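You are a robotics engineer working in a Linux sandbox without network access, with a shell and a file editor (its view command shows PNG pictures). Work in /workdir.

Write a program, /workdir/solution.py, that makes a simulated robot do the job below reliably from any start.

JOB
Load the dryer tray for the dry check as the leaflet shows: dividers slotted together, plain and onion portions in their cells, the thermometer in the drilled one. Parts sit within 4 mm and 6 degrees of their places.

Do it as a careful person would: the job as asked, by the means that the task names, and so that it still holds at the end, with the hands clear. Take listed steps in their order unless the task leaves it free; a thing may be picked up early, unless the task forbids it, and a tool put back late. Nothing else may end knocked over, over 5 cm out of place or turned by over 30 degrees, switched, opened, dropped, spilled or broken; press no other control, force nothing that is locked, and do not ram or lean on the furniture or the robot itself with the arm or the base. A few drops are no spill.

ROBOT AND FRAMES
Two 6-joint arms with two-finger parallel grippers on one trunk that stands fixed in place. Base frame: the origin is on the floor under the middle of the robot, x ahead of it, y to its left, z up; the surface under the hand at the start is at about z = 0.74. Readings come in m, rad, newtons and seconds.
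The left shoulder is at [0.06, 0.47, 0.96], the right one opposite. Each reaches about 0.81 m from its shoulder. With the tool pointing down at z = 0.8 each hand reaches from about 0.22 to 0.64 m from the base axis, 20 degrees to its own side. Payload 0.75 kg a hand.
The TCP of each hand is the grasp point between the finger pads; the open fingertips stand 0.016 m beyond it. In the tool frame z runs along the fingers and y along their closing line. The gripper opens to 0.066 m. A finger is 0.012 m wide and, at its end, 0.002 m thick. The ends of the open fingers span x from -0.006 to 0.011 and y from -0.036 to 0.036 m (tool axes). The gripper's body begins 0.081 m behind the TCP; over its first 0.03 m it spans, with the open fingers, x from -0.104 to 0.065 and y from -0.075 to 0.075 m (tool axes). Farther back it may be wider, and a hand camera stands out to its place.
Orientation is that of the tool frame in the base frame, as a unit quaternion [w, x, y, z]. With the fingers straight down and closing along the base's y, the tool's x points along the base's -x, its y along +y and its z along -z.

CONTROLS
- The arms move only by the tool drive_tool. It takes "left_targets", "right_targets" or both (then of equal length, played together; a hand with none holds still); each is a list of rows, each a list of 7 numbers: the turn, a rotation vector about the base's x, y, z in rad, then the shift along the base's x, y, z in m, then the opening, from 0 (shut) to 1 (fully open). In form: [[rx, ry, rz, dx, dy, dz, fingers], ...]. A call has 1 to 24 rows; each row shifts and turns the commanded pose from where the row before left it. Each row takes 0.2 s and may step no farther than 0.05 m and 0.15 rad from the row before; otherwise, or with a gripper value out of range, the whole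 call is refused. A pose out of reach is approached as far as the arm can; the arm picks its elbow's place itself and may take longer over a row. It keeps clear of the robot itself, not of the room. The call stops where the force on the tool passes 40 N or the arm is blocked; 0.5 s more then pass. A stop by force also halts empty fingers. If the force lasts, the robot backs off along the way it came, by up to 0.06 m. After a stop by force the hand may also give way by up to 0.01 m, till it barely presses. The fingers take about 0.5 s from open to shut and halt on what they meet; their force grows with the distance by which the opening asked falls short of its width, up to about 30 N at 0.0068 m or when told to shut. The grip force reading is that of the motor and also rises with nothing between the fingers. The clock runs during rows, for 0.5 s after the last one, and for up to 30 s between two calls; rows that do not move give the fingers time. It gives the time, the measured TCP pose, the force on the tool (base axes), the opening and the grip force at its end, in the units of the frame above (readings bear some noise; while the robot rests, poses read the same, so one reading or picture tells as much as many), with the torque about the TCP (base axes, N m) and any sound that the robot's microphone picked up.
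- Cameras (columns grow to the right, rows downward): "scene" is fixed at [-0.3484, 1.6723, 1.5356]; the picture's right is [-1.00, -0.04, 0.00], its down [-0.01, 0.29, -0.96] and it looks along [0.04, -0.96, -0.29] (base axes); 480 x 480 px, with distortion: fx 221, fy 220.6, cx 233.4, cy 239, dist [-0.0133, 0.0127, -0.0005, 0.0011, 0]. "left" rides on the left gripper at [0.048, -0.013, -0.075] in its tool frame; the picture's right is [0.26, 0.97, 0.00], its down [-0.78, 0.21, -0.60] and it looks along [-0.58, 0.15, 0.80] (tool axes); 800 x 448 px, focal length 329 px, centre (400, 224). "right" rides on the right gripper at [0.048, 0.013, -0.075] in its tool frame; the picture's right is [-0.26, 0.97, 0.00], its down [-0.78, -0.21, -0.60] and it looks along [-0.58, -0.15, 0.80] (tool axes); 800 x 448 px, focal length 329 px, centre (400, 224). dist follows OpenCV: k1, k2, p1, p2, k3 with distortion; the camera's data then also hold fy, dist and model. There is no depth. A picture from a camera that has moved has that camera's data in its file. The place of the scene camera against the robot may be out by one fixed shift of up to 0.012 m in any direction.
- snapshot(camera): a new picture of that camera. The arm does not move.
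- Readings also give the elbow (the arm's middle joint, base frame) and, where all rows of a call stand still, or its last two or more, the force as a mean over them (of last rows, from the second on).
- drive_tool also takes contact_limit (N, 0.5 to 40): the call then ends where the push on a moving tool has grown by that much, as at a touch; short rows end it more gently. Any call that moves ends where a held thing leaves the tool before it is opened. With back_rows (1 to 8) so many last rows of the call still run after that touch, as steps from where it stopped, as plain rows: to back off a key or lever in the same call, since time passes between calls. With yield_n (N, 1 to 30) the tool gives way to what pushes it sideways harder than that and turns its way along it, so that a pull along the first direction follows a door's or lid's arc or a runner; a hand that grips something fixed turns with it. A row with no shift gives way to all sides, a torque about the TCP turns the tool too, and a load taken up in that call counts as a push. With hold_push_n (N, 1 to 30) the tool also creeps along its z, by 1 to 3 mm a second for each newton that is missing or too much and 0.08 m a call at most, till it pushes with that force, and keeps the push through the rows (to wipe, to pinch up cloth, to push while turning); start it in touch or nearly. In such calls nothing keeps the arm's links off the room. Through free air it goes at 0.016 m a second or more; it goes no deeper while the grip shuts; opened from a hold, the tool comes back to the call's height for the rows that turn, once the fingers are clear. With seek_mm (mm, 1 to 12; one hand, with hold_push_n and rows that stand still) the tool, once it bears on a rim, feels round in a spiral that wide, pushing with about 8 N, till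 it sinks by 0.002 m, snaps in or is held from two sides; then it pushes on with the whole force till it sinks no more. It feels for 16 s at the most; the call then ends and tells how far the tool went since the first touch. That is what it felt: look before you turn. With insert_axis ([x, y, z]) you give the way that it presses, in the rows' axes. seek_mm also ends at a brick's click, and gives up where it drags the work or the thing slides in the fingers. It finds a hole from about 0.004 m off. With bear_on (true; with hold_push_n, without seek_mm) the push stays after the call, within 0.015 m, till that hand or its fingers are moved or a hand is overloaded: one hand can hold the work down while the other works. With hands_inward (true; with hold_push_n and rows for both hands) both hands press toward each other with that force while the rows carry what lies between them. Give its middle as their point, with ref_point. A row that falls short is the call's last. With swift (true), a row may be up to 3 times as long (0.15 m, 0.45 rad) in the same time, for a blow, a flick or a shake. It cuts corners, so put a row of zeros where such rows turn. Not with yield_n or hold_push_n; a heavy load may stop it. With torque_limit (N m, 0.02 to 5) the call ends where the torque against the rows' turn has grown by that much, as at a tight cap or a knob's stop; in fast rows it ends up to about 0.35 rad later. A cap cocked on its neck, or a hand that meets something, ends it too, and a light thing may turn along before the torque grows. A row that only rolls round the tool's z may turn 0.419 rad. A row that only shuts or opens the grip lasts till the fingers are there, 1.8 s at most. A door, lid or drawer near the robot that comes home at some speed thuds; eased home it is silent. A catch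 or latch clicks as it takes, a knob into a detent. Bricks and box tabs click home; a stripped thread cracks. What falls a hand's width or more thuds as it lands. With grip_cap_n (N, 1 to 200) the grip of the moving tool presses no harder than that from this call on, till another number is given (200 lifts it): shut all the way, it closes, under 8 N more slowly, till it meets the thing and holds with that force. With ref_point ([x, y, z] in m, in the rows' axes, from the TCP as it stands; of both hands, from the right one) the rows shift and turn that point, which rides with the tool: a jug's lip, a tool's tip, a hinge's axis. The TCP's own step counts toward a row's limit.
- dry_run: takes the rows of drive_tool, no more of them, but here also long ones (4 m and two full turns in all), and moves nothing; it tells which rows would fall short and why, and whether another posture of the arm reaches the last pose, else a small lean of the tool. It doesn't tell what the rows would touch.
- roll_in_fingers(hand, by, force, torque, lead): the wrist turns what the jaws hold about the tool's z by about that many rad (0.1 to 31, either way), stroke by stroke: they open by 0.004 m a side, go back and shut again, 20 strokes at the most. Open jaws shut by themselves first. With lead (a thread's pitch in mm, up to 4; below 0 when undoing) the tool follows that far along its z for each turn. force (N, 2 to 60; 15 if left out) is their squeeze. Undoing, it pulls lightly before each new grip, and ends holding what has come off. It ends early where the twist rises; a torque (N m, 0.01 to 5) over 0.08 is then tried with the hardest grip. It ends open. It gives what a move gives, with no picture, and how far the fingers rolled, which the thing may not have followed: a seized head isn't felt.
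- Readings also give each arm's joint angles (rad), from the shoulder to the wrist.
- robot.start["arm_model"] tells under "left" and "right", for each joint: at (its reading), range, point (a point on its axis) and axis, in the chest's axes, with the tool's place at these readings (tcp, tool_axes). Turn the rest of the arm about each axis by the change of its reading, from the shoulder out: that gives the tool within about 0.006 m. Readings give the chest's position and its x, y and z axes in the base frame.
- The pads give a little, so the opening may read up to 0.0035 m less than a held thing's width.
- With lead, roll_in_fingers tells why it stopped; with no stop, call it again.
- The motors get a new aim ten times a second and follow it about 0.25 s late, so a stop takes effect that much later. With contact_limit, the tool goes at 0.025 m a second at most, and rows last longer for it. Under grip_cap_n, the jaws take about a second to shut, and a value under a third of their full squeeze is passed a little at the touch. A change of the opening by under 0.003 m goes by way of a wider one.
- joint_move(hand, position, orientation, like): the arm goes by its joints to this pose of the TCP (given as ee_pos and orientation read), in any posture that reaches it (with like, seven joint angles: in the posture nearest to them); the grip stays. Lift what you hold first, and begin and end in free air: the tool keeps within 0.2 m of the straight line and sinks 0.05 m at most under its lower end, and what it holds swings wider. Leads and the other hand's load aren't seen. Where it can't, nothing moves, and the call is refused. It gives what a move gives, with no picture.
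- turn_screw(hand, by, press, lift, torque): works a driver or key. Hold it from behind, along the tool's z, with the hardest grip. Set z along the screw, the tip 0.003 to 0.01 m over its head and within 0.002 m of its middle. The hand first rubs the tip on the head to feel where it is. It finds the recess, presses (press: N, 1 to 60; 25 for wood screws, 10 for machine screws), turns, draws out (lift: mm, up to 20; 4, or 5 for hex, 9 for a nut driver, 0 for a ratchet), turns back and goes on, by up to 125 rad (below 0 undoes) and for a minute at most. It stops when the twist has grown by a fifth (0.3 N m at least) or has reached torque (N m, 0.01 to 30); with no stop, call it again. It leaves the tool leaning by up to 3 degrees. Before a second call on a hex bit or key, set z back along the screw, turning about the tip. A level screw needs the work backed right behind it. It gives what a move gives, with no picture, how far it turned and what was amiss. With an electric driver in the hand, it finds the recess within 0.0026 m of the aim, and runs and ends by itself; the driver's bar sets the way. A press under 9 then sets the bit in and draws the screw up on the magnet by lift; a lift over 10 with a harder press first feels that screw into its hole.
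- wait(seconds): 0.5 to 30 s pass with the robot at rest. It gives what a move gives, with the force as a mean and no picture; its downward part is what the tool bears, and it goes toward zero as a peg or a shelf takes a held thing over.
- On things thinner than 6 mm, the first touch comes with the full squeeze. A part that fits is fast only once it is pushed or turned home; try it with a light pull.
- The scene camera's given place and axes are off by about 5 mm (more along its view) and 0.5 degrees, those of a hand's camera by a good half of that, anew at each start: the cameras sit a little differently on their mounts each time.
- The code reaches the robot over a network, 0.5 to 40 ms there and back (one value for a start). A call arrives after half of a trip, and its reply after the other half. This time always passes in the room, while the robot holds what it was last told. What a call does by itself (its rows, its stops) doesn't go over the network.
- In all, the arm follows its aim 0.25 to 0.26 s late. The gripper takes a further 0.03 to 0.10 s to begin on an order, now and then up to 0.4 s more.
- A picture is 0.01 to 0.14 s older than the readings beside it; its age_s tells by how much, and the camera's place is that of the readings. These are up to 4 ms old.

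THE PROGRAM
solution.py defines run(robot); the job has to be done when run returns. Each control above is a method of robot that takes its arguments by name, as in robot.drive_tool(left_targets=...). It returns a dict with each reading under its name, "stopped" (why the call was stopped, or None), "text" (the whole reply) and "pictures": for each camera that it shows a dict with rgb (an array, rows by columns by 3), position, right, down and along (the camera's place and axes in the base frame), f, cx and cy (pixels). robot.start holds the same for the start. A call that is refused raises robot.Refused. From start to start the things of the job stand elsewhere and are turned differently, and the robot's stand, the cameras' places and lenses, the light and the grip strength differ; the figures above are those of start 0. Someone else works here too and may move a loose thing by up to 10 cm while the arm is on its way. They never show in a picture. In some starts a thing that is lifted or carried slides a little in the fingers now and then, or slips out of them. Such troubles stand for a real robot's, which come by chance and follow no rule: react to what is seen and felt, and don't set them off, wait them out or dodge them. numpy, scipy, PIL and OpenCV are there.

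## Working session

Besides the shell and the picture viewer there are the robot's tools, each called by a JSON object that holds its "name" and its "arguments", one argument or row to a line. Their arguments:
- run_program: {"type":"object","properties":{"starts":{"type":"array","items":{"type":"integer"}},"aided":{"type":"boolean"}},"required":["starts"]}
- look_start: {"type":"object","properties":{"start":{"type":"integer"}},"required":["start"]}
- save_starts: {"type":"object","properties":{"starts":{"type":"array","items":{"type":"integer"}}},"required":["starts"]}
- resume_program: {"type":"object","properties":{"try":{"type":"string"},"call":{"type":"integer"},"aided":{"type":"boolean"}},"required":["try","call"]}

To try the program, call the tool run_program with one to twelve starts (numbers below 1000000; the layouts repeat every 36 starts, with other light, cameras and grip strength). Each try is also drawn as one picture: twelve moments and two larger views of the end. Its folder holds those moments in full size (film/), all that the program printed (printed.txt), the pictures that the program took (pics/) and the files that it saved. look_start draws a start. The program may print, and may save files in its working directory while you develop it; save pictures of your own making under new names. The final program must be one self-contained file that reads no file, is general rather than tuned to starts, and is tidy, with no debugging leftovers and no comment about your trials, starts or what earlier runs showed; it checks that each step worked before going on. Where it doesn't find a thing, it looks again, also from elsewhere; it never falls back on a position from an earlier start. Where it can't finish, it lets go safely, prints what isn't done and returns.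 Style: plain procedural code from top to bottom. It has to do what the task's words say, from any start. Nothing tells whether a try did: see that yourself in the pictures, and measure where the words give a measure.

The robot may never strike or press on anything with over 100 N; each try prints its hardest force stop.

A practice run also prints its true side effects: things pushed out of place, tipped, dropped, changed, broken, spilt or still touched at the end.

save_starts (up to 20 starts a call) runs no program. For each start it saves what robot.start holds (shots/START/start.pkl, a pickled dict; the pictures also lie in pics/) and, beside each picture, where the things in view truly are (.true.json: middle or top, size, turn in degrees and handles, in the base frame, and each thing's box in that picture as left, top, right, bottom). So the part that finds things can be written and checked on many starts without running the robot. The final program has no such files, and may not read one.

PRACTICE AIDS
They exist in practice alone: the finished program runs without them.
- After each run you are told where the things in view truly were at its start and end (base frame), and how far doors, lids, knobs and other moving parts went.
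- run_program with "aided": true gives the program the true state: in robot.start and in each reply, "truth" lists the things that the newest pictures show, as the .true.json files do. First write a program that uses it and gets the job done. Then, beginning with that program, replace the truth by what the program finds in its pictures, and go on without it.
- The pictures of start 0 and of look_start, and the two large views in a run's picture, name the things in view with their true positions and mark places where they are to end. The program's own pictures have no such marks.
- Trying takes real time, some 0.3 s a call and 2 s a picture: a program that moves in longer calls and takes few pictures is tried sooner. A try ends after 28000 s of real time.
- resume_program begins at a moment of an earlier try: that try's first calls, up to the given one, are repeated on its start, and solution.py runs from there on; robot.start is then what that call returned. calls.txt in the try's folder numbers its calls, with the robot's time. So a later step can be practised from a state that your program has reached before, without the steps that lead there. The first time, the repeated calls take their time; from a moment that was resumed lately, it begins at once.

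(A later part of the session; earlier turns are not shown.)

{"name": "run_program", "arguments": {
  "starts": [150,151,152,153,154,155,156,157,160,161],
  "aided": true
}}

```text
start 150: the program ran to its end; ended at 1837 s after 1246 calls; force stops 0; side effects: none; picture: runs/052_start150/film.png
truly, at the start (base frame, m): dryer tray middle [0.629, 0.07, 0.758], turned -90.0 degrees; long divider middle [0.481, 0.07, 0.756], turned -90.0 degrees; cross divider middle [0.398, 0.185, 0.756], turned -90.0 degrees; cross divider middle [0.398, -0.045, 0.756], turned -90.0 degrees; cross divider middle [0.437, 0.185, 0.756], turned -90.0 degrees; cross divider middle [0.437, -0.045, 0.756], turned -90.0 degrees; plain beef portion middle [0.548, 0.573, 0.751], turned -177.0 degrees; plain beef portion middle [0.397, 0.449, 0.759], turned 177.0 degrees; plain beef portion middle [0.581, 0.385, 0.759], turned -2.0 degrees; plain beef portion middle [0.581, 0.475, 0.759], turned 5.0 degrees; onion beef portion middle [0.436, -0.245, 0.759], turned 3.0 degrees; onion beef portion middle [0.43, -0.454, 0.751], turned -107.0 degrees; onion beef portion middle [0.556, -0.245, 0.759], turned -5.0 degrees; onion beef portion middle [0.554, -0.428, 0.751], turned -148.0 degrees; onion beef portion middle [0.708, -0.25, 0.759], turned 170.0 degrees; drilled onion portion middle [0.676, -0.335, 0.759], turned -2.0 degrees
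truly, at the end (base frame, m): dryer tray middle [0.627, 0.071, 0.758], turned -90.0 degrees; long divider middle [0.627, 0.072, 0.759], turned -91.0 degrees; cross divider middle [0.629, 0.219, 0.759], turned 180.0 degrees; cross divider middle [0.626, -0.076, 0.759], turned 179.0 degrees; cross divider middle [0.628, 0.121, 0.759], turned 0.0 degrees; cross divider middle [0.627, 0.022, 0.759], turned 0.0 degrees; plain beef portion middle [0.582, 0.169, 0.762], turned -90.0 degrees; plain beef portion middle [0.584, 0.266, 0.762], turned -90.0 degrees; plain beef portion middle [0.673, 0.169, 0.762], turned 90.0 degrees; plain beef portion middle [0.674, 0.268, 0.762], turned 90.0 degrees; onion beef portion middle [0.581, -0.028, 0.762], turned -91.0 degrees; onion beef portion middle [0.673, -0.126, 0.762], turned -91.0 degrees; onion beef portion middle [0.581, 0.07, 0.762], turned 89.0 degrees; onion beef portion middle [0.673, -0.028, 0.762], turned -91.0 degrees; onion beef portion middle [0.674, 0.071, 0.762], turned -91.0 degrees; drilled onion portion middle [0.576, -0.127, 0.762], turned -91.0 degrees
Trouble: let fall cross
Trouble: let fall plain
The tray is loaded.
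calls 1246 pictures 430 real s 2295 cpu 111

start 151: the program ran to its end; ended at 553 s after 351 calls; force stops 0; side effects: none; picture: runs/052_start151/film.png
truly, at the start (base frame, m): dryer tray middle [0.578, 0.07, 0.758], turned -90.0 degrees; long divider middle [0.43, 0.07, 0.756], turned -90.0 degrees; cross divider middle [0.347, 0.185, 0.756], turned -90.0 degrees; cross divider middle [0.348, -0.045, 0.756], turned -90.0 degrees; cross divider middle [0.387, 0.185, 0.756], turned -90.0 degrees; cross divider middle [0.388, -0.045, 0.756], turned -90.0 degrees; plain beef portion middle [0.428, 0.415, 0.759], turned -108.0 degrees; plain beef portion middle [0.409, 0.54, 0.757], turned 76.0 degrees; plain beef portion middle [0.549, 0.429, 0.759], turned 84.0 degrees; plain beef portion middle [0.535, 0.557, 0.755], turned -153.0 degrees; onion beef portion middle [0.553, -0.419, 0.751], turned 177.0 degrees; onion beef portion middle [0.372, -0.268, 0.759], turned 147.0 degrees; onion beef portion middle [0.506, -0.245, 0.759], turned -5.0 degrees; onion beef portion middle [0.445, -0.411, 0.756], turned 93.0 degrees; onion beef portion middle [0.626, -0.245, 0.759], turned 3.0 degrees; drilled onion portion middle [0.626, -0.335, 0.759], turned -2.0 degrees
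truly, at the end (base frame, m): dryer tray middle [0.579, 0.071, 0.758], turned -89.0 degrees; long divider middle [0.58, 0.069, 0.759], turned -90.0 degrees; cross divider middle [0.347, 0.185, 0.756], turned -90.0 degrees; cross divider middle [0.372, -0.039, 0.756], turned -106.0 degrees; cross divider middle [0.58, 0.119, 0.759], turned 1.0 degrees; plain beef portion middle [0.428, 0.415, 0.759], turned -108.0 degrees; plain beef portion middle [0.409, 0.54, 0.757], turned 76.0 degrees; plain beef portion middle [0.549, 0.429, 0.759], turned 84.0 degrees; plain beef portion middle [0.535, 0.557, 0.755], turned -153.0 degrees; onion beef portion middle [0.553, -0.419, 0.751], turned 177.0 degrees; onion beef portion middle [0.372, -0.268, 0.759], turned 147.0 degrees; onion beef portion middle [0.506, -0.245, 0.759], turned -5.0 degrees; onion beef portion middle [0.445, -0.411, 0.756], turned 93.0 degrees; onion beef portion middle [0.626, -0.245, 0.759], turned 3.0 degrees; drilled onion portion middle [0.626, -0.335, 0.759], turned -2.0 degrees; green board middle [0.503, 0.07, 0.744], turned -90.0 degrees
Trouble: let fall long
Trouble: let fall cross
Trouble: the cross is not where it was
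Trouble: the cross is not where it was
Trouble: the cross is not where it was
Trouble: the cross is not where it was
Trouble: the cross is not where it was
Trouble: the cross is not where it was
Trouble: the cross is not where it was
Trouble: the cross is not where it was
Not done: 2 cross divider(s) not in place; 4 plain portion(s) not in place; 5 onion portion(s) not in place; 1 drilled portion(s) not in place; the tray not back in its place; the thermometer not seen standing upright in its hole.
calls 351 pictures 125 real s 717 cpu 61

start 152: the program ran to its end; ended at 983 s after 677 calls; force stops 1, the hardest at 40 N; side effects: none; picture: runs/052_start152/film.png
truly, at the start (base frame, m): dryer tray middle [0.528, 0.02, 0.758], turned -90.0 degrees; long divider middle [0.38, 0.02, 0.756], turned -90.0 degrees; cross divider middle [0.338, -0.095, 0.756], turned -90.0 degrees; plain beef portion middle [0.357, 0.531, 0.751], turned -19.0 degrees; plain beef portion middle [0.322, 0.405, 0.759], turned 15.0 degrees; plain beef portion middle [0.447, 0.389, 0.759], turned 27.0 degrees; plain beef portion middle [0.5, 0.495, 0.756], turned -15.0 degrees; onion beef portion middle [0.303, -0.25, 0.759], turned 0.0 degrees; onion beef portion middle [0.335, -0.434, 0.758], turned -172.0 degrees; onion beef portion middle [0.456, -0.295, 0.759], turned -5.0 degrees; onion beef portion middle [0.456, -0.385, 0.759], turned 2.0 degrees; onion beef portion middle [0.597, -0.407, 0.759], turned -75.0 degrees; drilled onion portion middle [0.484, -0.512, 0.751], turned 152.0 degrees; green board middle [0.453, 0.02, 0.744], turned -90.0 degrees; thermometer stand middle [0.585, 0.38, 0.758], turned -90.0 degrees
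truly, at the end (base frame, m): dryer tray middle [0.528, 0.02, 0.758], turned -90.0 degrees; long divider middle [0.532, 0.022, 0.759], turned -90.0 degrees; cross divider middle [0.297, 0.135, 0.756], turned -90.0 degrees; cross divider middle [0.329, 0.171, 0.756], turned 92.0 degrees; cross divider middle [0.373, -0.031, 0.756], turned -94.0 degrees; plain beef portion middle [0.357, 0.531, 0.751], turned -19.0 degrees; plain beef portion middle [0.322, 0.405, 0.759], turned 15.0 degrees; plain beef portion middle [0.447, 0.389, 0.759], turned 27.0 degrees; plain beef portion middle [0.5, 0.495, 0.756], turned -15.0 degrees; onion beef portion middle [0.303, -0.25, 0.759], turned 0.0 degrees; onion beef portion middle [0.335, -0.434, 0.758], turned -172.0 degrees; onion beef portion middle [0.456, -0.295, 0.759], turned -5.0 degrees; onion beef portion middle [0.456, -0.385, 0.759], turned 2.0 degrees; onion beef portion middle [0.597, -0.407, 0.759], turned -75.0 degrees; drilled onion portion middle [0.484, -0.512, 0.751], turned 152.0 degrees; button thermometer middle [0.528, 0.434, 0.768], turned 65.0 degrees
Trouble: let fall long
Trouble: the cross does not go down into its place
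Trouble: let fall cross
Trouble: the cross does not go down into its place
Trouble: the cross is not where it was
Trouble: the cross does not go down into its place
Trouble: the cross does not go down into its place
Trouble: the cross does not go down into its place
Trouble: the cross does not go down into its place
Trouble: the cross does not go down into its place
Trouble: the cross does not go down into its place
Not done: 4 cross divider(s) not in place; 4 plain portion(s) not in place; 5 onion portion(s) not in place; 1 drilled portion(s) not in place; the thermometer not seen standing upright in its hole.
calls 677 pictures 175 real s 1279 cpu 68

start 153: the program ran to its end; ended at 1881 s after 1181 calls; force stops 0; side effects: none; picture: runs/052_start153/film.png
truly, at the start (base frame, m): dryer tray middle [0.529, 0.12, 0.758], turned -90.0 degrees; long divider middle [0.381, 0.12, 0.756], turned -90.0 degrees; cross divider middle [0.298, 0.235, 0.756], turned -90.0 degrees; cross divider middle [0.338, 0.235, 0.756], turned -90.0 degrees; cross divider middle [0.338, 0.005, 0.756], turned -90.0 degrees; plain beef portion middle [0.306, 0.422, 0.759], turned -99.0 degrees; plain beef portion middle [0.359, 0.614, 0.755], turned 47.0 degrees; plain beef portion middle [0.462, 0.441, 0.759], turned -169.0 degrees; onion beef portion middle [0.336, -0.195, 0.759], turned 3.0 degrees; onion beef portion middle [0.301, -0.32, 0.759], turned -99.0 degrees; onion beef portion middle [0.46, -0.371, 0.751], turned -171.0 degrees; onion beef portion middle [0.446, -0.255, 0.759], turned -82.0 degrees; onion beef portion middle [0.604, -0.194, 0.759], turned -7.0 degrees; drilled onion portion middle [0.582, -0.339, 0.757], turned 12.0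 degrees; button thermometer middle [0.291, 0.551, 0.768], turned 34.0 degrees; green board middle [0.453, 0.12, 0.744], turned -90.0 degrees
truly, at the end (base frame, m): dryer tray middle [0.528, 0.121, 0.758], turned -90.0 degrees; long divider middle [0.528, 0.124, 0.759], turned -90.0 degrees; cross divider middle [0.528, 0.075, 0.759], turned -1.0 degrees; onion beef portion middle [0.481, 0.022, 0.762], turned 90.0 degrees; onion beef portion middle [0.575, -0.074, 0.762], turned -90.0 degrees; onion beef portion middle [0.574, 0.024, 0.762], turned -90.0 degrees; onion beef portion middle [0.481, 0.123, 0.762], turned 90.0 degrees; green board middle [0.453, 0.12, 0.744], turned -90.0 degrees
Trouble: let fall long
Trouble: let fall onion
Trouble: let fall onion
Trouble: let fall thermometer
Trouble: cannot find the thermometer
Trouble: cannot find the thermometer
Trouble: cannot find the thermometer
Trouble: cannot find the thermometer
Trouble: cannot find the thermometer
Trouble: cannot find the thermometer
Trouble: cannot find the thermometer
Trouble: cannot find the thermometer
Not done: the thermometer not seen standing upright in its hole.
calls 1181 pictures 476 real s 2286 cpu 137

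start 154: the program ran to its end; ended at 1326 s after 850 calls; force stops 0; side effects: none; picture: runs/052_start154/film.png
truly, at the start (base frame, m): dryer tray middle [0.536, 0.024, 0.758], turned -90.0 degrees; long divider middle [0.388, 0.023, 0.756], turned -90.0 degrees; cross divider middle [0.305, 0.138, 0.756], turned -90.0 degrees; cross divider middle [0.305, -0.092, 0.756], turned -90.0 degrees; cross divider middle [0.345, 0.138, 0.756], turned -90.0 degrees; cross divider middle [0.345, -0.092, 0.756], turned -90.0 degrees; plain beef portion middle [0.377, 0.365, 0.759], turned -79.0 degrees; plain beef portion middle [0.316, 0.493, 0.756], turned 152.0 degrees; plain beef portion middle [0.49, 0.375, 0.759], turned 170.0 degrees; plain beef portion middle [0.542, 0.488, 0.757], turned -148.0 degrees; onion beef portion middle [0.344, -0.292, 0.759], turned 3.0 degrees; onion beef portion middle [0.336, -0.426, 0.759], turned 169.0 degrees; onion beef portion middle [0.464, -0.291, 0.759], turned -5.0 degrees; onion beef portion middle [0.563, -0.468, 0.751], turned 167.0 degrees; onion beef portion middle [0.584, -0.291, 0.759], turned 3.0 degrees; drilled onion portion middle [0.584, -0.381, 0.759], turned -2.0 degrees
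truly, at the end (base frame, m): dryer tray middle [0.537, 0.023, 0.758], turned -90.0 degrees; long divider middle [0.537, 0.022, 0.759], turned -90.0 degrees; cross divider middle [0.536, 0.17, 0.759], turned -180.0 degrees; cross divider middle [0.539, -0.126, 0.759], turned 0.0 degrees; cross divider middle [0.537, 0.071, 0.759], turned -180.0 degrees; cross divider middle [0.538, -0.028, 0.759], turned -180.0 degrees; plain beef portion middle [0.584, 0.221, 0.762], turned -90.0 degrees; plain beef portion middle [0.489, 0.219, 0.762], turned 90.0 degrees; plain beef portion middle [0.49, 0.12, 0.762], turned 90.0 degrees; plain beef portion middle [0.582, 0.12, 0.762], turned 91.0 degrees; onion beef portion middle [0.489, -0.075, 0.762], turned -90.0 degrees; onion beef portion middle [0.585, -0.174, 0.762], turned -90.0 degrees; onion beef portion middle [0.584, -0.076, 0.762], turned 90.0 degrees; onion beef portion middle [0.49, 0.022, 0.762], turned -90.0 degrees; onion beef portion middle [0.583, 0.022, 0.762], turned 91.0 degrees; drilled onion portion middle [0.489, -0.174, 0.762], turned 90.0 degrees
Trouble: let fall long
Trouble: let fall plain
Trouble: let fall drilled
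Trouble: let fall thermometer
The tray is loaded.
calls 850 pictures 280 real s 1614 cpu 103

start 155: the program ran to its end; ended at 1111 s after 729 calls; force stops 0; side effects: none; picture: runs/052_start155/film.png
truly, at the start (base frame, m): dryer tray middle [0.578, -0.03, 0.758], turned -90.0 degrees; long divider middle [0.43, -0.03, 0.756], turned -90.0 degrees; cross divider middle [0.329, 0.051, 0.756], turned 97.0 degrees; cross divider middle [0.347, -0.145, 0.756], turned -90.0 degrees; cross divider middle [0.387, 0.085, 0.756], turned -90.0 degrees; cross divider middle [0.387, -0.145, 0.756], turned -90.0 degrees; plain beef portion middle [0.395, 0.294, 0.759], turned -163.0 degrees; plain beef portion middle [0.478, 0.507, 0.751], turned 179.0 degrees; plain beef portion middle [0.725, 0.317, 0.755], turned -114.0 degrees; plain beef portion middle [0.465, 0.383, 0.759], turned 177.0 degrees; onion beef portion middle [0.453, -0.434, 0.759], turned 17.0 degrees; onion beef portion middle [0.433, -0.545, 0.751], turned 4.0 degrees; onion beef portion middle [0.506, -0.345, 0.759], turned -5.0 degrees; onion beef portion middle [0.557, -0.55, 0.751], turned 40.0 degrees; onion beef portion middle [0.608, -0.386, 0.759], turned -93.0 degrees; drilled onion portion middle [0.339, -0.363, 0.759], turned -105.0 degrees
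truly, at the end (base frame, m): dryer tray middle [0.579, -0.03, 0.758], turned -90.0 degrees; long divider middle [0.58, -0.029, 0.759], turned -90.0 degrees; cross divider middle [0.58, 0.119, 0.759], turned -180.0 degrees; cross divider middle [0.58, 0.02, 0.759], turned 0.0 degrees; cross divider middle [0.58, -0.078, 0.759], turned -180.0 degrees; cross divider middle [0.58, -0.176, 0.759], turned 0.0 degrees; plain beef portion middle [0.626, 0.167, 0.762], turned -90.0 degrees; plain beef portion middle [0.626, 0.068, 0.762], turned 91.0 degrees; plain beef portion middle [0.532, 0.166, 0.762], turned 90.0 degrees; plain beef portion middle [0.532, 0.068, 0.762], turned 90.0 degrees; onion beef portion middle [0.534, -0.129, 0.762], turned 89.0 degrees; onion beef portion middle [0.627, -0.227, 0.762], turned 90.0 degrees; onion beef portion middle [0.626, -0.128, 0.762], turned -90.0 degrees; onion beef portion middle [0.533, -0.031, 0.762], turned 90.0 degrees; onion beef portion middle [0.626, -0.029, 0.762], turned -90.0 degrees; drilled onion portion middle [0.533, -0.227, 0.762], turned -90.0 degrees
Trouble: let fall plain
Trouble: let fall onion
Trouble: the portion is not where it was
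The tray is loaded.
calls 729 pictures 227 real s 1371 cpu 72

start 156: the program ran to its end; ended at 1322 s after 885 calls; force stops 0; side effects: none; picture: runs/052_start156/film.png
truly, at the start (base frame, m): dryer tray middle [0.578, 0.07, 0.758], turned -90.0 degrees; long divider middle [0.43, 0.07, 0.756], turned -90.0 degrees; cross divider middle [0.347, 0.185, 0.756], turned -90.0 degrees; cross divider middle [0.348, -0.045, 0.756], turned -90.0 degrees; cross divider middle [0.387, 0.185, 0.756], turned -90.0 degrees; cross divider middle [0.388, -0.045, 0.756], turned -90.0 degrees; plain beef portion middle [0.346, 0.356, 0.759], turned 50.0 degrees; plain beef portion middle [0.392, 0.544, 0.756], turned 164.0 degrees; plain beef portion middle [0.53, 0.385, 0.759], turned -2.0 degrees; plain beef portion middle [0.553, 0.519, 0.759], turned 28.0 degrees; onion beef portion middle [0.334, -0.239, 0.759], turned 102.0 degrees; onion beef portion middle [0.362, -0.388, 0.758], turned 81.0 degrees; onion beef portion middle [0.506, -0.245, 0.759], turned -5.0 degrees; onion beef portion middle [0.52, -0.403, 0.756], turned 89.0 degrees; onion beef portion middle [0.626, -0.245, 0.759], turned 3.0 degrees; drilled onion portion middle [0.61, -0.368, 0.759], turned -176.0 degrees
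truly, at the end (base frame, m): dryer tray middle [0.579, 0.071, 0.758], turned -90.0 degrees; long divider middle [0.58, 0.07, 0.759], turned -90.0 degrees; cross divider middle [0.579, 0.218, 0.759], turned -180.0 degrees; cross divider middle [0.581, -0.077, 0.759], turned -179.0 degrees; cross divider middle [0.58, 0.022, 0.759], turned -179.0 degrees; cross divider middle [0.579, 0.12, 0.759], turned 1.0 degrees; plain beef portion middle [0.531, 0.268, 0.762], turned 91.0 degrees; plain beef portion middle [0.625, 0.269, 0.762], turned -89.0 degrees; plain beef portion middle [0.533, 0.17, 0.762], turned 90.0 degrees; plain beef portion middle [0.625, 0.168, 0.762], turned -89.0 degrees; onion beef portion middle [0.627, -0.125, 0.762], turned -90.0 degrees; onion beef portion middle [0.532, -0.029, 0.762], turned 90.0 degrees; onion beef portion middle [0.533, 0.069, 0.762], turned 91.0 degrees; onion beef portion middle [0.627, -0.026, 0.762], turned 90.0 degrees; onion beef portion middle [0.628, 0.071, 0.762], turned 92.0 degrees; drilled onion portion middle [0.533, -0.126, 0.762], turned -90.0 degrees
Trouble: the cross is not where it was
Trouble: let fall onion
Trouble: let fall onion
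Trouble: let fall thermometer
The tray is loaded.
calls 885 pictures 263 real s 1575 cpu 82

start 157: the program ran to its end; ended at 1790 s after 1184 calls; force stops 0; side effects: none; picture: runs/052_start157/film.png
truly, at the start (base frame, m): dryer tray middle [0.529, 0.07, 0.758], turned -90.0 degrees; long divider middle [0.381, 0.07, 0.756], turned -90.0 degrees; cross divider middle [0.298, 0.185, 0.756], turned -90.0 degrees; cross divider middle [0.298, -0.045, 0.756], turned -90.0 degrees; cross divider middle [0.338, 0.185, 0.756], turned -90.0 degrees; cross divider middle [0.338, -0.045, 0.756], turned -90.0 degrees; plain beef portion middle [0.356, 0.385, 0.759], turned 4.0 degrees; plain beef portion middle [0.307, 0.482, 0.759], turned -6.0 degrees; plain beef portion middle [0.489, 0.419, 0.759], turned 40.0 degrees; plain beef portion middle [0.516, 0.565, 0.755], turned -65.0 degrees; onion beef portion middle [0.293, -0.221, 0.759], turned 90.0 degrees; onion beef portion middle [0.306, -0.356, 0.759], turned -104.0 degrees; onion beef portion middle [0.438, -0.271, 0.759], turned 101.0 degrees; onion beef portion middle [0.426, -0.401, 0.756], turned -89.0 degrees; onion beef portion middle [0.547, -0.458, 0.751], turned -22.0 degrees; drilled onion portion middle [0.58, -0.281, 0.759], turned 18.0 degrees
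truly, at the end (base frame, m): dryer tray middle [0.528, 0.07, 0.758], turned -90.0 degrees; long divider middle [0.528, 0.07, 0.759], turned -91.0 degrees; cross divider middle [0.529, 0.218, 0.759], turned 180.0 degrees; cross divider middle [0.526, -0.077, 0.759], turned 180.0 degrees; cross divider middle [0.528, 0.12, 0.759], turned 180.0 degrees; cross divider middle [0.527, 0.022, 0.759], turned 0.0 degrees; plain beef portion middle [0.578, 0.266, 0.762], turned -90.0 degrees; plain beef portion middle [0.484, 0.266, 0.762], turned -91.0 degrees; plain beef portion middle [0.482, 0.168, 0.762], turned -91.0 degrees; plain beef portion middle [0.576, 0.167, 0.762], turned -90.0 degrees; onion beef portion middle [0.574, -0.125, 0.762], turned 89.0 degrees; onion beef portion middle [0.482, -0.027, 0.762], turned -91.0 degrees; onion beef portion middle [0.576, 0.068, 0.762], turned 89.0 degrees; onion beef portion middle [0.575, -0.029, 0.762], turned -91.0 degrees; onion beef portion middle [0.482, 0.07, 0.762], turned 89.0 degrees; drilled onion portion middle [0.48, -0.128, 0.762], turned -90.0 degrees
Trouble: let fall cross
Trouble: the cross is not where it was
Trouble: let fall plain
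Trouble: let fall onion
Trouble: let fall thermometer
The tray is loaded.
calls 1184 pictures 411 real s 2222 cpu 113

start 160: the program ran to its end; ended at 1560 s after 1051 calls; force stops 0; side effects: none; picture: runs/052_start160/film.png
truly, at the start (base frame, m): dryer tray middle [0.529, 0.07, 0.758], turned -90.0 degrees; long divider middle [0.38, 0.07, 0.756], turned -90.0 degrees; cross divider middle [0.282, -0.024, 0.756], turned 93.0 degrees; cross divider middle [0.338, 0.185, 0.756], turned -90.0 degrees; cross divider middle [0.338, -0.045, 0.756], turned -90.0 degrees; plain beef portion middle [0.341, 0.384, 0.759], turned -176.0 degrees; plain beef portion middle [0.289, 0.537, 0.757], turned 95.0 degrees; plain beef portion middle [0.616, 0.519, 0.759], turned 143.0 degrees; plain beef portion middle [0.505, 0.442, 0.759], turned -110.0 degrees; onion beef portion middle [0.307, -0.231, 0.759], turned -89.0 degrees; onion beef portion middle [0.307, -0.353, 0.759], turned 27.0 degrees; onion beef portion middle [0.456, -0.245, 0.759], turned -5.0 degrees; onion beef portion middle [0.456, -0.335, 0.759], turned 2.0 degrees; onion beef portion middle [0.556, -0.282, 0.759], turned 90.0 degrees; drilled onion portion middle [0.573, -0.406, 0.756], turned 55.0 degrees; button thermometer middle [0.405, 0.455, 0.768], turned -166.0 degrees
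truly, at the end (base frame, m): dryer tray middle [0.529, 0.072, 0.758], turned -89.0 degrees; long divider middle [0.528, 0.073, 0.759], turned -90.0 degrees; cross divider middle [0.528, 0.023, 0.759], turned 1.0 degrees; plain beef portion middle [0.573, 0.27, 0.762], turned -90.0 degrees; plain beef portion middle [0.48, 0.269, 0.762], turned 90.0 degrees; onion beef portion middle [0.577, -0.126, 0.762], turned -90.0 degrees; onion beef portion middle [0.484, -0.027, 0.762], turned 91.0 degrees; onion beef portion middle [0.577, -0.025, 0.762], turned 90.0 degrees; onion beef portion middle [0.576, 0.074, 0.762], turned 90.0 degrees; drilled onion portion middle [0.485, -0.124, 0.762], turned -90.0 degrees; green board middle [0.453, 0.07, 0.744], turned -90.0 degrees
Trouble: the portion is not where it was
Trouble: let fall plain
Trouble: let fall onion
Trouble: let fall thermometer
Trouble: cannot find the thermometer
Trouble: the thermometer is out of reach
Trouble: the thermometer is out of reach
Trouble: the thermometer is out of reach
Trouble: the thermometer is out of reach
Trouble: the thermometer is out of reach
Trouble: the thermometer is out of reach
Trouble: the thermometer is out of reach
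Trouble: the thermometer is out of reach
Not done: the thermometer not seen standing upright in its hole.
calls 1051 pictures 374 real s 1980 cpu 124

start 161: the program ran to its end; ended at 2074 s after 1364 calls; force stops 0; side effects: none; picture: runs/052_start161/film.png
truly, at the start (base frame, m): dryer tray middle [0.528, 0.027, 0.758], turned -90.0 degrees; long divider middle [0.38, 0.027, 0.756], turned -90.0 degrees; cross divider middle [0.297, -0.087, 0.756], turned -90.0 degrees; cross divider middle [0.338, 0.142, 0.756], turned -90.0 degrees; cross divider middle [0.337, -0.088, 0.756], turned -90.0 degrees; plain beef portion middle [0.462, 0.41, 0.759], turned -74.0 degrees; plain beef portion middle [0.357, 0.432, 0.759], turned -3.0 degrees; plain beef portion middle [0.672, 0.38, 0.756], turned -6.0 degrees; plain beef portion middle [0.444, 0.544, 0.751], turned -35.0 degrees; onion beef portion middle [0.334, -0.288, 0.759], turned 3.0 degrees; onion beef portion middle [0.548, -0.492, 0.751], turned 63.0 degrees; onion beef portion middle [0.454, -0.288, 0.759], turned -5.0 degrees; onion beef portion middle [0.541, -0.374, 0.759], turned -9.0 degrees; onion beef portion middle [0.39, -0.378, 0.759], turned -20.0 degrees; drilled onion portion middle [0.399, -0.482, 0.751], turned -175.0 degrees; button thermometer middle [0.59, 0.347, 0.757], turned -53.0 degrees
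truly, at the end (base frame, m): dryer tray middle [0.529, 0.029, 0.758], turned -90.0 degrees; long divider middle [0.529, 0.029, 0.759], turned -90.0 degrees; cross divider middle [0.529, -0.118, 0.759], turned -180.0 degrees; cross divider middle [0.528, 0.079, 0.759], turned 1.0 degrees; plain beef portion middle [0.481, 0.126, 0.762], turned -90.0 degrees; plain beef portion middle [0.574, 0.227, 0.762], turned -89.0 degrees; onion beef portion middle [0.579, -0.167, 0.762], turned -90.0 degrees; onion beef portion middle [0.576, 0.027, 0.762], turned 90.0 degrees; onion beef portion middle [0.577, -0.068, 0.762], turned 90.0 degrees; onion beef portion middle [0.483, 0.029, 0.762], turned 91.0 degrees; onion beef portion middle [0.483, -0.068, 0.762], turned -91.0 degrees; drilled onion portion middle [0.483, -0.168, 0.762], turned -90.0 degrees; button thermometer middle [0.482, -0.166, 0.775], turned -179.0 degrees; green board middle [0.453, 0.027, 0.744], turned -90.0 degrees; thermometer stand middle [0.587, 0.386, 0.758], turned -90.0 degrees
Trouble: let fall long
Trouble: let fall cross
Trouble: let fall plain
Trouble: let fall onion
Trouble: let fall thermometer
Trouble: cannot find the thermometer
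Trouble: cannot find the thermometer
Trouble: cannot find the thermometer
Trouble: cannot find the thermometer
Trouble: cannot find the thermometer
Trouble: cannot find the thermometer
Trouble: cannot find the thermometer
Trouble: cannot find the thermometer
Not done: the thermometer not seen standing upright in its hole.
calls 1364 pictures 542 real s 2565 cpu 151
```

```bash
cd /workdir && cp clean_v1.py solution.py; for s in 151 152; do echo "== $s"; grep -v -E "checkpoint|^[0-9]+ (down|entry|shut|spot)" runs/052_start$s/notes.txt | grep -A34 -m1 "LET FALL" | cut -c1-150; done
```

```text
== 151
50 LET FALL long 0.59
50 TROUBLE let fall long 
64 aslant long 6.5 -1.2 -8.1 6.3 3.4 -0.9  0.22
64 level long -0.8 -0.7 -76.9 0.1 -0.1 -0.3  0.91
64 found long  seen 0.91/0.97 n323 | true 1 -59 1 y0 t0 est-true 0.2 -0.8 -0.7 y-0.2
64 == plan long left lean-5 off190 yaw89 right lean-20 off-215 yaw-90 cost 1.3 from 517.3 67.5 759.2 gap 0.060 wanted 0.137
68 before long -1.4 -0.1 0.0 0.0 0.0 0.1 seen 0.67/0.88 n181 | true 1 -59 1 y0 t0 est-true 0.6 -1.8 -0.6 y-0.0
76 held long 0.0 0.0 -0.0 0.0 0.0 0.0 seen 0.27/0.67 n57 | true -1 1 31 y0 t0 est-true -0.0 -0.7 -1.0 y-0.0
78 lower long -0.1 0.1 -0.7 
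84 aslant long -0.7 -0.2 0.3 0.2 4.2 0.1  0.90
84 level long -0.6 0.2 -0.4 -0.0 0.1 0.2  0.77
84 placed long -0.8 -0.8 -0.2 -0.0 -0.0 0.1 seen 0.77/0.81 n162 | true 1 0 1 y0 t0 est-true -0.2 -0.8 -0.7 y0.1
84 == plan cross left lean40 off23 yaw0 cost 4.2 from 385.2 -45.0 756.1 gap 0.060 wanted 0.137
89 before tray -0.0 -0.4 0.0 0.0 -0.0 0.1 seen 0.82/0.79 n94 | true 578 70 758 y-90 t0 est-true -1.3 -1.5 0.8 y-0.2
96 slid tray 0.8 -0.4 -2.4 
102 slid to tray 0.5 0.8 0.0 -0.0 0.0 0.1 seen 0.89/0.83 n126 | true 519 70 758 y-90 t0 est-true -1.7 -0.8 0.8 y-0.1
102 == plan cross left lean25 off-17 yaw0 cost 1.6 from 386.9 185.0 756.0 gap -0.000 wanted 0.077
106 before cross -1.5 1.1 0.0 0.0 0.0 -0.3 seen 0.45/0.88 n150 | true -115 -132 -2 y0 t0 est-true -1.6 -0.0 -0.8 y-0.7
117 held cross 2.5 0.3 -2.8 -0.2 0.3 0.1 seen 0.58/0.97 n168 | true 48 -3 31 y-89 t1 est-true 1.3 -2.1 -0.5 y-0.5 1.00 0.79
123 lower cross 0.6 0.7 -0.1 
130 aslant cross -0.5 1.2 -0.6 4.5 -0.0 0.6  0.78
130 level cross -0.5 0.7 -0.2 0.2 0.2 0.7  0.90
130 placed cross -1.1 -0.2 -0.0 -0.0 -0.0 0.5 seen 0.90/0.95 n206 | true 50 1 1 y-89 t0 est-true 0.2 -2.8 -0.8 y-0.4
130 == plan cross left lean10 off17 yaw0 cost 0.6 from 385.2 -45.0 756.1 gap 0.003 wanted 0.079
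133 before cross 0.9 -0.9 -0.0 -0.0 -0.0 0.0 seen 0.75/0.96 n185 | true 115 -131 -2 y0 t0 est-true 1.0 -1.0 -0.7 y0.1
145 held cross 0.1 0.6 0.1 -0.1 0.6 0.2 seen 0.66/0.97 n180 | true -52 0 29 y91 t1 est-true 0.7 -0.5 -1.0 y-0.5 1.00 0.89
148 lower cross -1.2 0.3 -2.5 
155 aslant cross -0.2 0.8 -4.3 4.3 0.3 0.1  0.88
155 level cross -0.6 0.5 -2.6 0.2 0.1 -0.1  0.84
155 placed cross -0.6 -0.5 -0.1 -0.0 0.0 0.5 seen 0.84/0.96 n224 | true -48 1 1 y91 t0 est-true 0.1 -2.4 -0.9 y-0.4
155 == plan cross right lean10 off-17 yaw0 cost 0.6 from 345.3 -44.6 756.0 gap 0.042 wanted 0.079
159 before cross 1.0 0.8 0.0 0.0 -0.0 0.0 seen 0.69/0.88 n192 | true 115 -171 -2 y0 t0 est-true 1.2 -0.4 -0.8 y0.6
167 LET FALL cross 0.35
167 TROUBLE let fall cross 
176 aslant cross 3.5 -11.7 10.6 -12.4 -12.4 10.8  0.09
== 152
81 LET FALL long 0.25
81 TROUBLE let fall long 
95 aslant long 7.5 -0.7 -0.5 -0.5 3.6 -7.8  0.01
95 level long 0.0 0.0 -77.7 -0.2 -0.2 -0.0  0.00
95 found long  seen 0.00/0.06 n537 | true -1 -159 -2 y0 t180 est-true -0.2 48.7 -0.8 y0.2
95 aslant long -0.2 5.4 -0.3 -0.2 -0.6 0.2  0.70
95 level long -0.2 2.1 -0.0 -0.0 -0.0 0.2  0.72
95 found long  seen 0.72/0.80 n476 | true -1 -159 -2 y0 t180 est-true 1.3 -0.9 -0.8 y-0.0
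95 == plan long left lean0 off190 yaw90 right lean0 off-190 yaw90 cost 0.0 from 371.8 20.1 756.0 gap 0.018 wanted 0.092
99 before long 0.2 2.6 -0.0 -0.0 -0.0 0.3 seen 0.79/0.98 n380 | true -1 -159 -2 y0 t180 est-true -1.3 -0.7 -0.8 y0.3
108 held long 0.0 0.7 -0.0 0.0 -0.0 -0.0 seen 0.66/0.67 n45 | true 1 2 31 y0 t180 est-true -0.1 -0.3 0.2 y0.1
110 lower long 0.9 -0.0 0.1 
116 aslant long 0.4 -0.1 2.2 -0.4 3.6 0.1  0.80
116 level long 0.4 0.1 0.5 -0.2 0.0 0.2  0.78
116 placed long -0.4 -0.1 -0.3 -0.0 -0.0 0.2 seen 0.78/0.90 n258 | true 1 0 1 y0 t180 est-true -0.9 -0.4 -0.8 y0.2
116 == plan cross right lean25 off-17 yaw0 cost 1.7 from 341.3 -94.5 756.0 gap 0.059 wanted 0.091
120 before cross 0.5 -0.6 -0.0 -0.0 -0.0 -0.2 seen 0.70/0.79 n162 | true 115 -190 -2 y0 t0 est-true 0.6 -0.5 -0.8 y-0.3
129 held cross -0.3 -0.6 2.2 -0.1 2.9 -0.6 seen 0.81/0.97 n180 | true 50 1 27 y-89 t3 est-true -1.6 -1.3 0.1 y-0.4 1.00 1.09
134 lower cross -1.3 -0.0 -8.2 
137 held cross -0.1 -0.1 0.7 0.0 0.0 -0.0 seen 0.76/0.97 n173 | true 52 0 30 y-90 t1 est-true -1.7 -2.1 -0.7 y0.1 1.00 1.03
142 lower cross -1.6 -0.5 -7.4 
145 held cross 0.2 -0.0 -0.3 0.0 -0.1 0.0 seen 0.79/0.97 n173 | true 50 0 29 y-90 t0 est-true -2.3 -2.9 -0.6 y-0.1 1.00 1.07
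149 lower cross -1.2 -0.3 -7.4 
152 held cross -0.0 -0.0 -0.0 0.0 -0.1 0.0 seen 0.78/0.97 n176 | true 55 3 30 y-89 t0 est-true -1.8 -4.6 -0.6 y-0.9 1.00 1.05
155 lower cross -5.6 -3.4 -15.4 
158 held cross -0.2 -0.1 0.4 -0.1 -1.1 -0.1 seen 0.83/0.97 n173 | true 51 5 27 y-89 t1 est-true -0.5 -7.7 -0.8 y-0.5 1.00 1.12
166 lower cross 0.8 -1.7 -6.0 
172 TROUBLE the cross does not go down into its place 
182 aslant cross -0.2 0.3 -7.3 1.3 -1.1 -0.1  0.80
182 level cross -0.2 0.4 -8.5 1.5 -0.4 -0.1  0.81
182 found cross  seen 0.81/0.95 n470 | true 114 -194 -2 y1 t0 est-true -3.6 -8.1 -0.8 y-1.1
182 == plan cross right lean25 off-17 yaw0 cost 1.7 from 339.5 -93.0 756.1 gap 0.059 wanted 0.092
185 before cross 0.3 1.0 -0.0 0.0 -0.0 -0.2 seen 0.72/0.89 n159 | true 114 -194 -2 y1 t0 est-true -1.5 0.7 -0.8 y-0.6
192 LET FALL cross 0.05
192 TROUBLE let fall cross 
```

```bash
cd /workdir && for s in 153 160 161; do echo "== $s"; grep -v -E "checkpoint|^[0-9]+ (down|entry|shut)|^   " runs/052_start$s/notes.txt | grep -A12 -m1 "LET FALL therm" | cut -c1-150; done
```

```text
== 153
637 LET FALL thermometer 1
637 TROUBLE let fall thermometer 
676 inspect tray-home -0.6 1.1 0.1 0.0 -0.0 0.1 0.59
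682 spot 484.8 -74.6 756.0 -> 483.1 -74.7 759.8 tilt 151 0.14 0.18 0.21
696 spot 440.0 -456.0 756.0 -> 447.7 -476.7 754.0 tilt 58 0.04 0.15 0.10
703 spot 398.0 -456.0 756.0 -> 410.9 -477.7 753.8 tilt 62 0.03 0.16 0.10
741 spot 678.0 394.0 756.0 -> 672.1 394.3 755.2 tilt 93 0.10 0.15 0.13
748 spot 512.0 -146.0 756.0 -> 530.9 -147.3 762.1 tilt 73 0.05 0.09 0.06
755 spot 554.0 -146.0 756.0 -> 549.0 -147.8 762.5 tilt 70 0.04 0.08 0.06
762 spot 470.0 -146.0 756.0 -> 492.7 -146.9 762.1 tilt 76 0.05 0.09 0.06
762 TROUBLE cannot find the thermometer 
801 spot 672.0 388.0 756.0 -> 672.4 396.3 755.1 tilt 85 0.09 0.15 0.13
808 spot 508.0 -146.0 756.0 -> 512.0 -149.5 762.1 tilt 69 0.04 0.09 0.07
== 160
777 LET FALL thermometer 1
777 TROUBLE let fall thermometer 
816 inspect tray-home 0.4 1.5 0.1 0.0 -0.0 0.5 0.60
822 spot 487.0 -116.8 756.0 -> 489.0 -109.6 780.6 tilt 78 0.15 0.25 0.18
836 spot 662.0 326.0 756.0 -> 667.5 325.3 755.5 tilt 109 0.09 0.15 0.15
843 spot 378.0 -500.0 756.0 -> 391.2 -522.2 753.9 tilt 61 0.03 0.16 0.10 ([0.455, -0.122, 0.775], 131)
881 spot 806.0 380.0 756.0 -> 827.4 375.7 753.6 tilt 90 0.12 0.16 0.15
887 spot 732.0 380.0 756.0 -> 721.9 370.1 754.0 tilt 80 0.10 0.14 0.10
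893 spot 692.0 368.0 756.0 -> 706.3 380.6 755.8 tilt 61 0.08 0.15 0.11
900 spot 542.0 -192.0 756.0 -> 558.0 -192.3 762.1 tilt 75 0.04 0.08 0.05
900 TROUBLE cannot find the thermometer 
939 spot 726.0 380.0 756.0 -> 749.9 363.7 754.2 tilt 89 0.12 0.13 0.12
945 spot 672.0 350.0 756.0 -> 674.8 331.3 755.7 tilt 65 0.11 0.14 0.13
== 161
777 LET FALL thermometer 1
777 TROUBLE let fall thermometer 
816 inspect tray-home 0.2 2.1 0.2 -0.0 0.0 0.4 0.56
816 == plan drilled right lean5 off0 yaw-90 cost 0.0 from 478.1 -166.1 762.1 gap -0.095 wanted 0.086
819 before portion -0.3 0.1 0.0 -0.0 -0.0 -0.0 seen 0.79/0.96 n72 drilled 0.89 0.11 q49 | true 194 -47 4 y0 t0 est-true -0.1 -0.3 -0.9 y-0.2
826 slid portion -0.5 0.2 1.5 
831 slid to portion 0.2 -0.1 0.0 -0.0 -0.0 -0.0 seen 0.92/0.90 n79 | true 197 -46 4 y0 t0 est-true -0.0 -0.3 -0.5 y0.0
867 inspect tray-home 0.2 2.0 0.3 -0.0 -0.0 0.4 0.56
873 spot 480.4 -169.6 756.0 -> 479.0 -163.4 788.3 tilt 56 0.17 0.23 0.22
887 spot 482.0 -162.0 756.0 -> 478.7 -162.7 788.3 tilt 54 0.16 0.21 0.20
895 spot 660.0 260.0 756.0 -> 659.2 247.1 753.1 tilt 49 0.09 0.15 0.15
933 spot 482.0 -162.0 756.0 -> 479.2 -163.6 788.5 tilt 56 0.16 0.24 0.21
940 spot 548.0 -244.0 756.0 -> 559.8 -244.2 762.1 tilt 71 0.04 0.08 0.06
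```

```bash
cd /workdir && cmp solution.py clean_v1.py && echo same && wc -l solution.py src/*.py && ls
```

```text
same
  2128 solution.py
    73 src/a_base.py
   248 src/b_arm.py
   107 src/c_things.py
   265 src/d_see.py
   129 src/e_find.py
   179 src/ef_thermo.py
   275 src/f_plan.py
   208 src/g_look.py
   322 src/h_handle.py
   271 src/k_job.py
    90 src/m_run.py
    25 src/t_div.py
    30 src/t_drag.py
    13 src/t_fall.py
    14 src/t_flip.py
     7 src/t_job.py
     7 src/t_leaf.py
    25 src/t_m2.py
    18 src/t_m3.py
    23 src/t_motion.py
    24 src/t_push.py
    25 src/t_ramp.py
     9 src/t_res.py
    30 src/t_seat.py
    25 src/t_set.py
    12 src/t_survey.py
    17 src/t_th.py
    19 src/t_trim.py
    82 src/z_dev.py
  4700 total
all2.sh
an1.py
an2.py
an3.py
build.sh
c14.py
c54.py
c67.py
c87.py
clean_v1.py
col1.py
cr.py
dr.py
e1.py
e2.py
e3.py
e4.py
ed.py
ends.py
ev.py
exp1.py
exp2.py
fg1.py
fg2.py
fg3.py
fg4.py
fin.py
final.py
fit1.py
fit2.py
fit7.txt
fr1.py
fr2.py
fr3.py
fr4.py
fr5.py
geo.py
ie.py
j1.py
j2.py
j3.py
j4.py
j5.py
j6.py
j7.py
jl.py
k2.py
kin.py
ks.py
ks2.py
ks3.py
ks4.py
last.py
lf.py
lg.py
lib0.py
lint.py
mm.py
mont.py
nt.sh
o1.py
o10.py
o11.py
o12.py
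o13.py
o14.py
o15.py
o2.py
o3.py
o4.py
o5.py
o6.py
o7.py
o8.py
o9.py
off.py
ov.py
p1.py
pics
plot.py
pm.py
q1.py
q2.py
q3.py
q4.py
q5.py
q6.py
q7.py
q8.py
res.sh
rp.py
rs.py
rs2.py
runs
sh1.py
shots
solution.py
src
src_bak1
src_bak2
src_bak3
src_bak4
src_bak5
src_bak6
src_bak7
src_bak8
src_bak9
st1.py
start0
sv.py
tab.py
tab2.py
tab3.py
tl.py
tt.py
unused.py
v
vis0.py
wl.py
```

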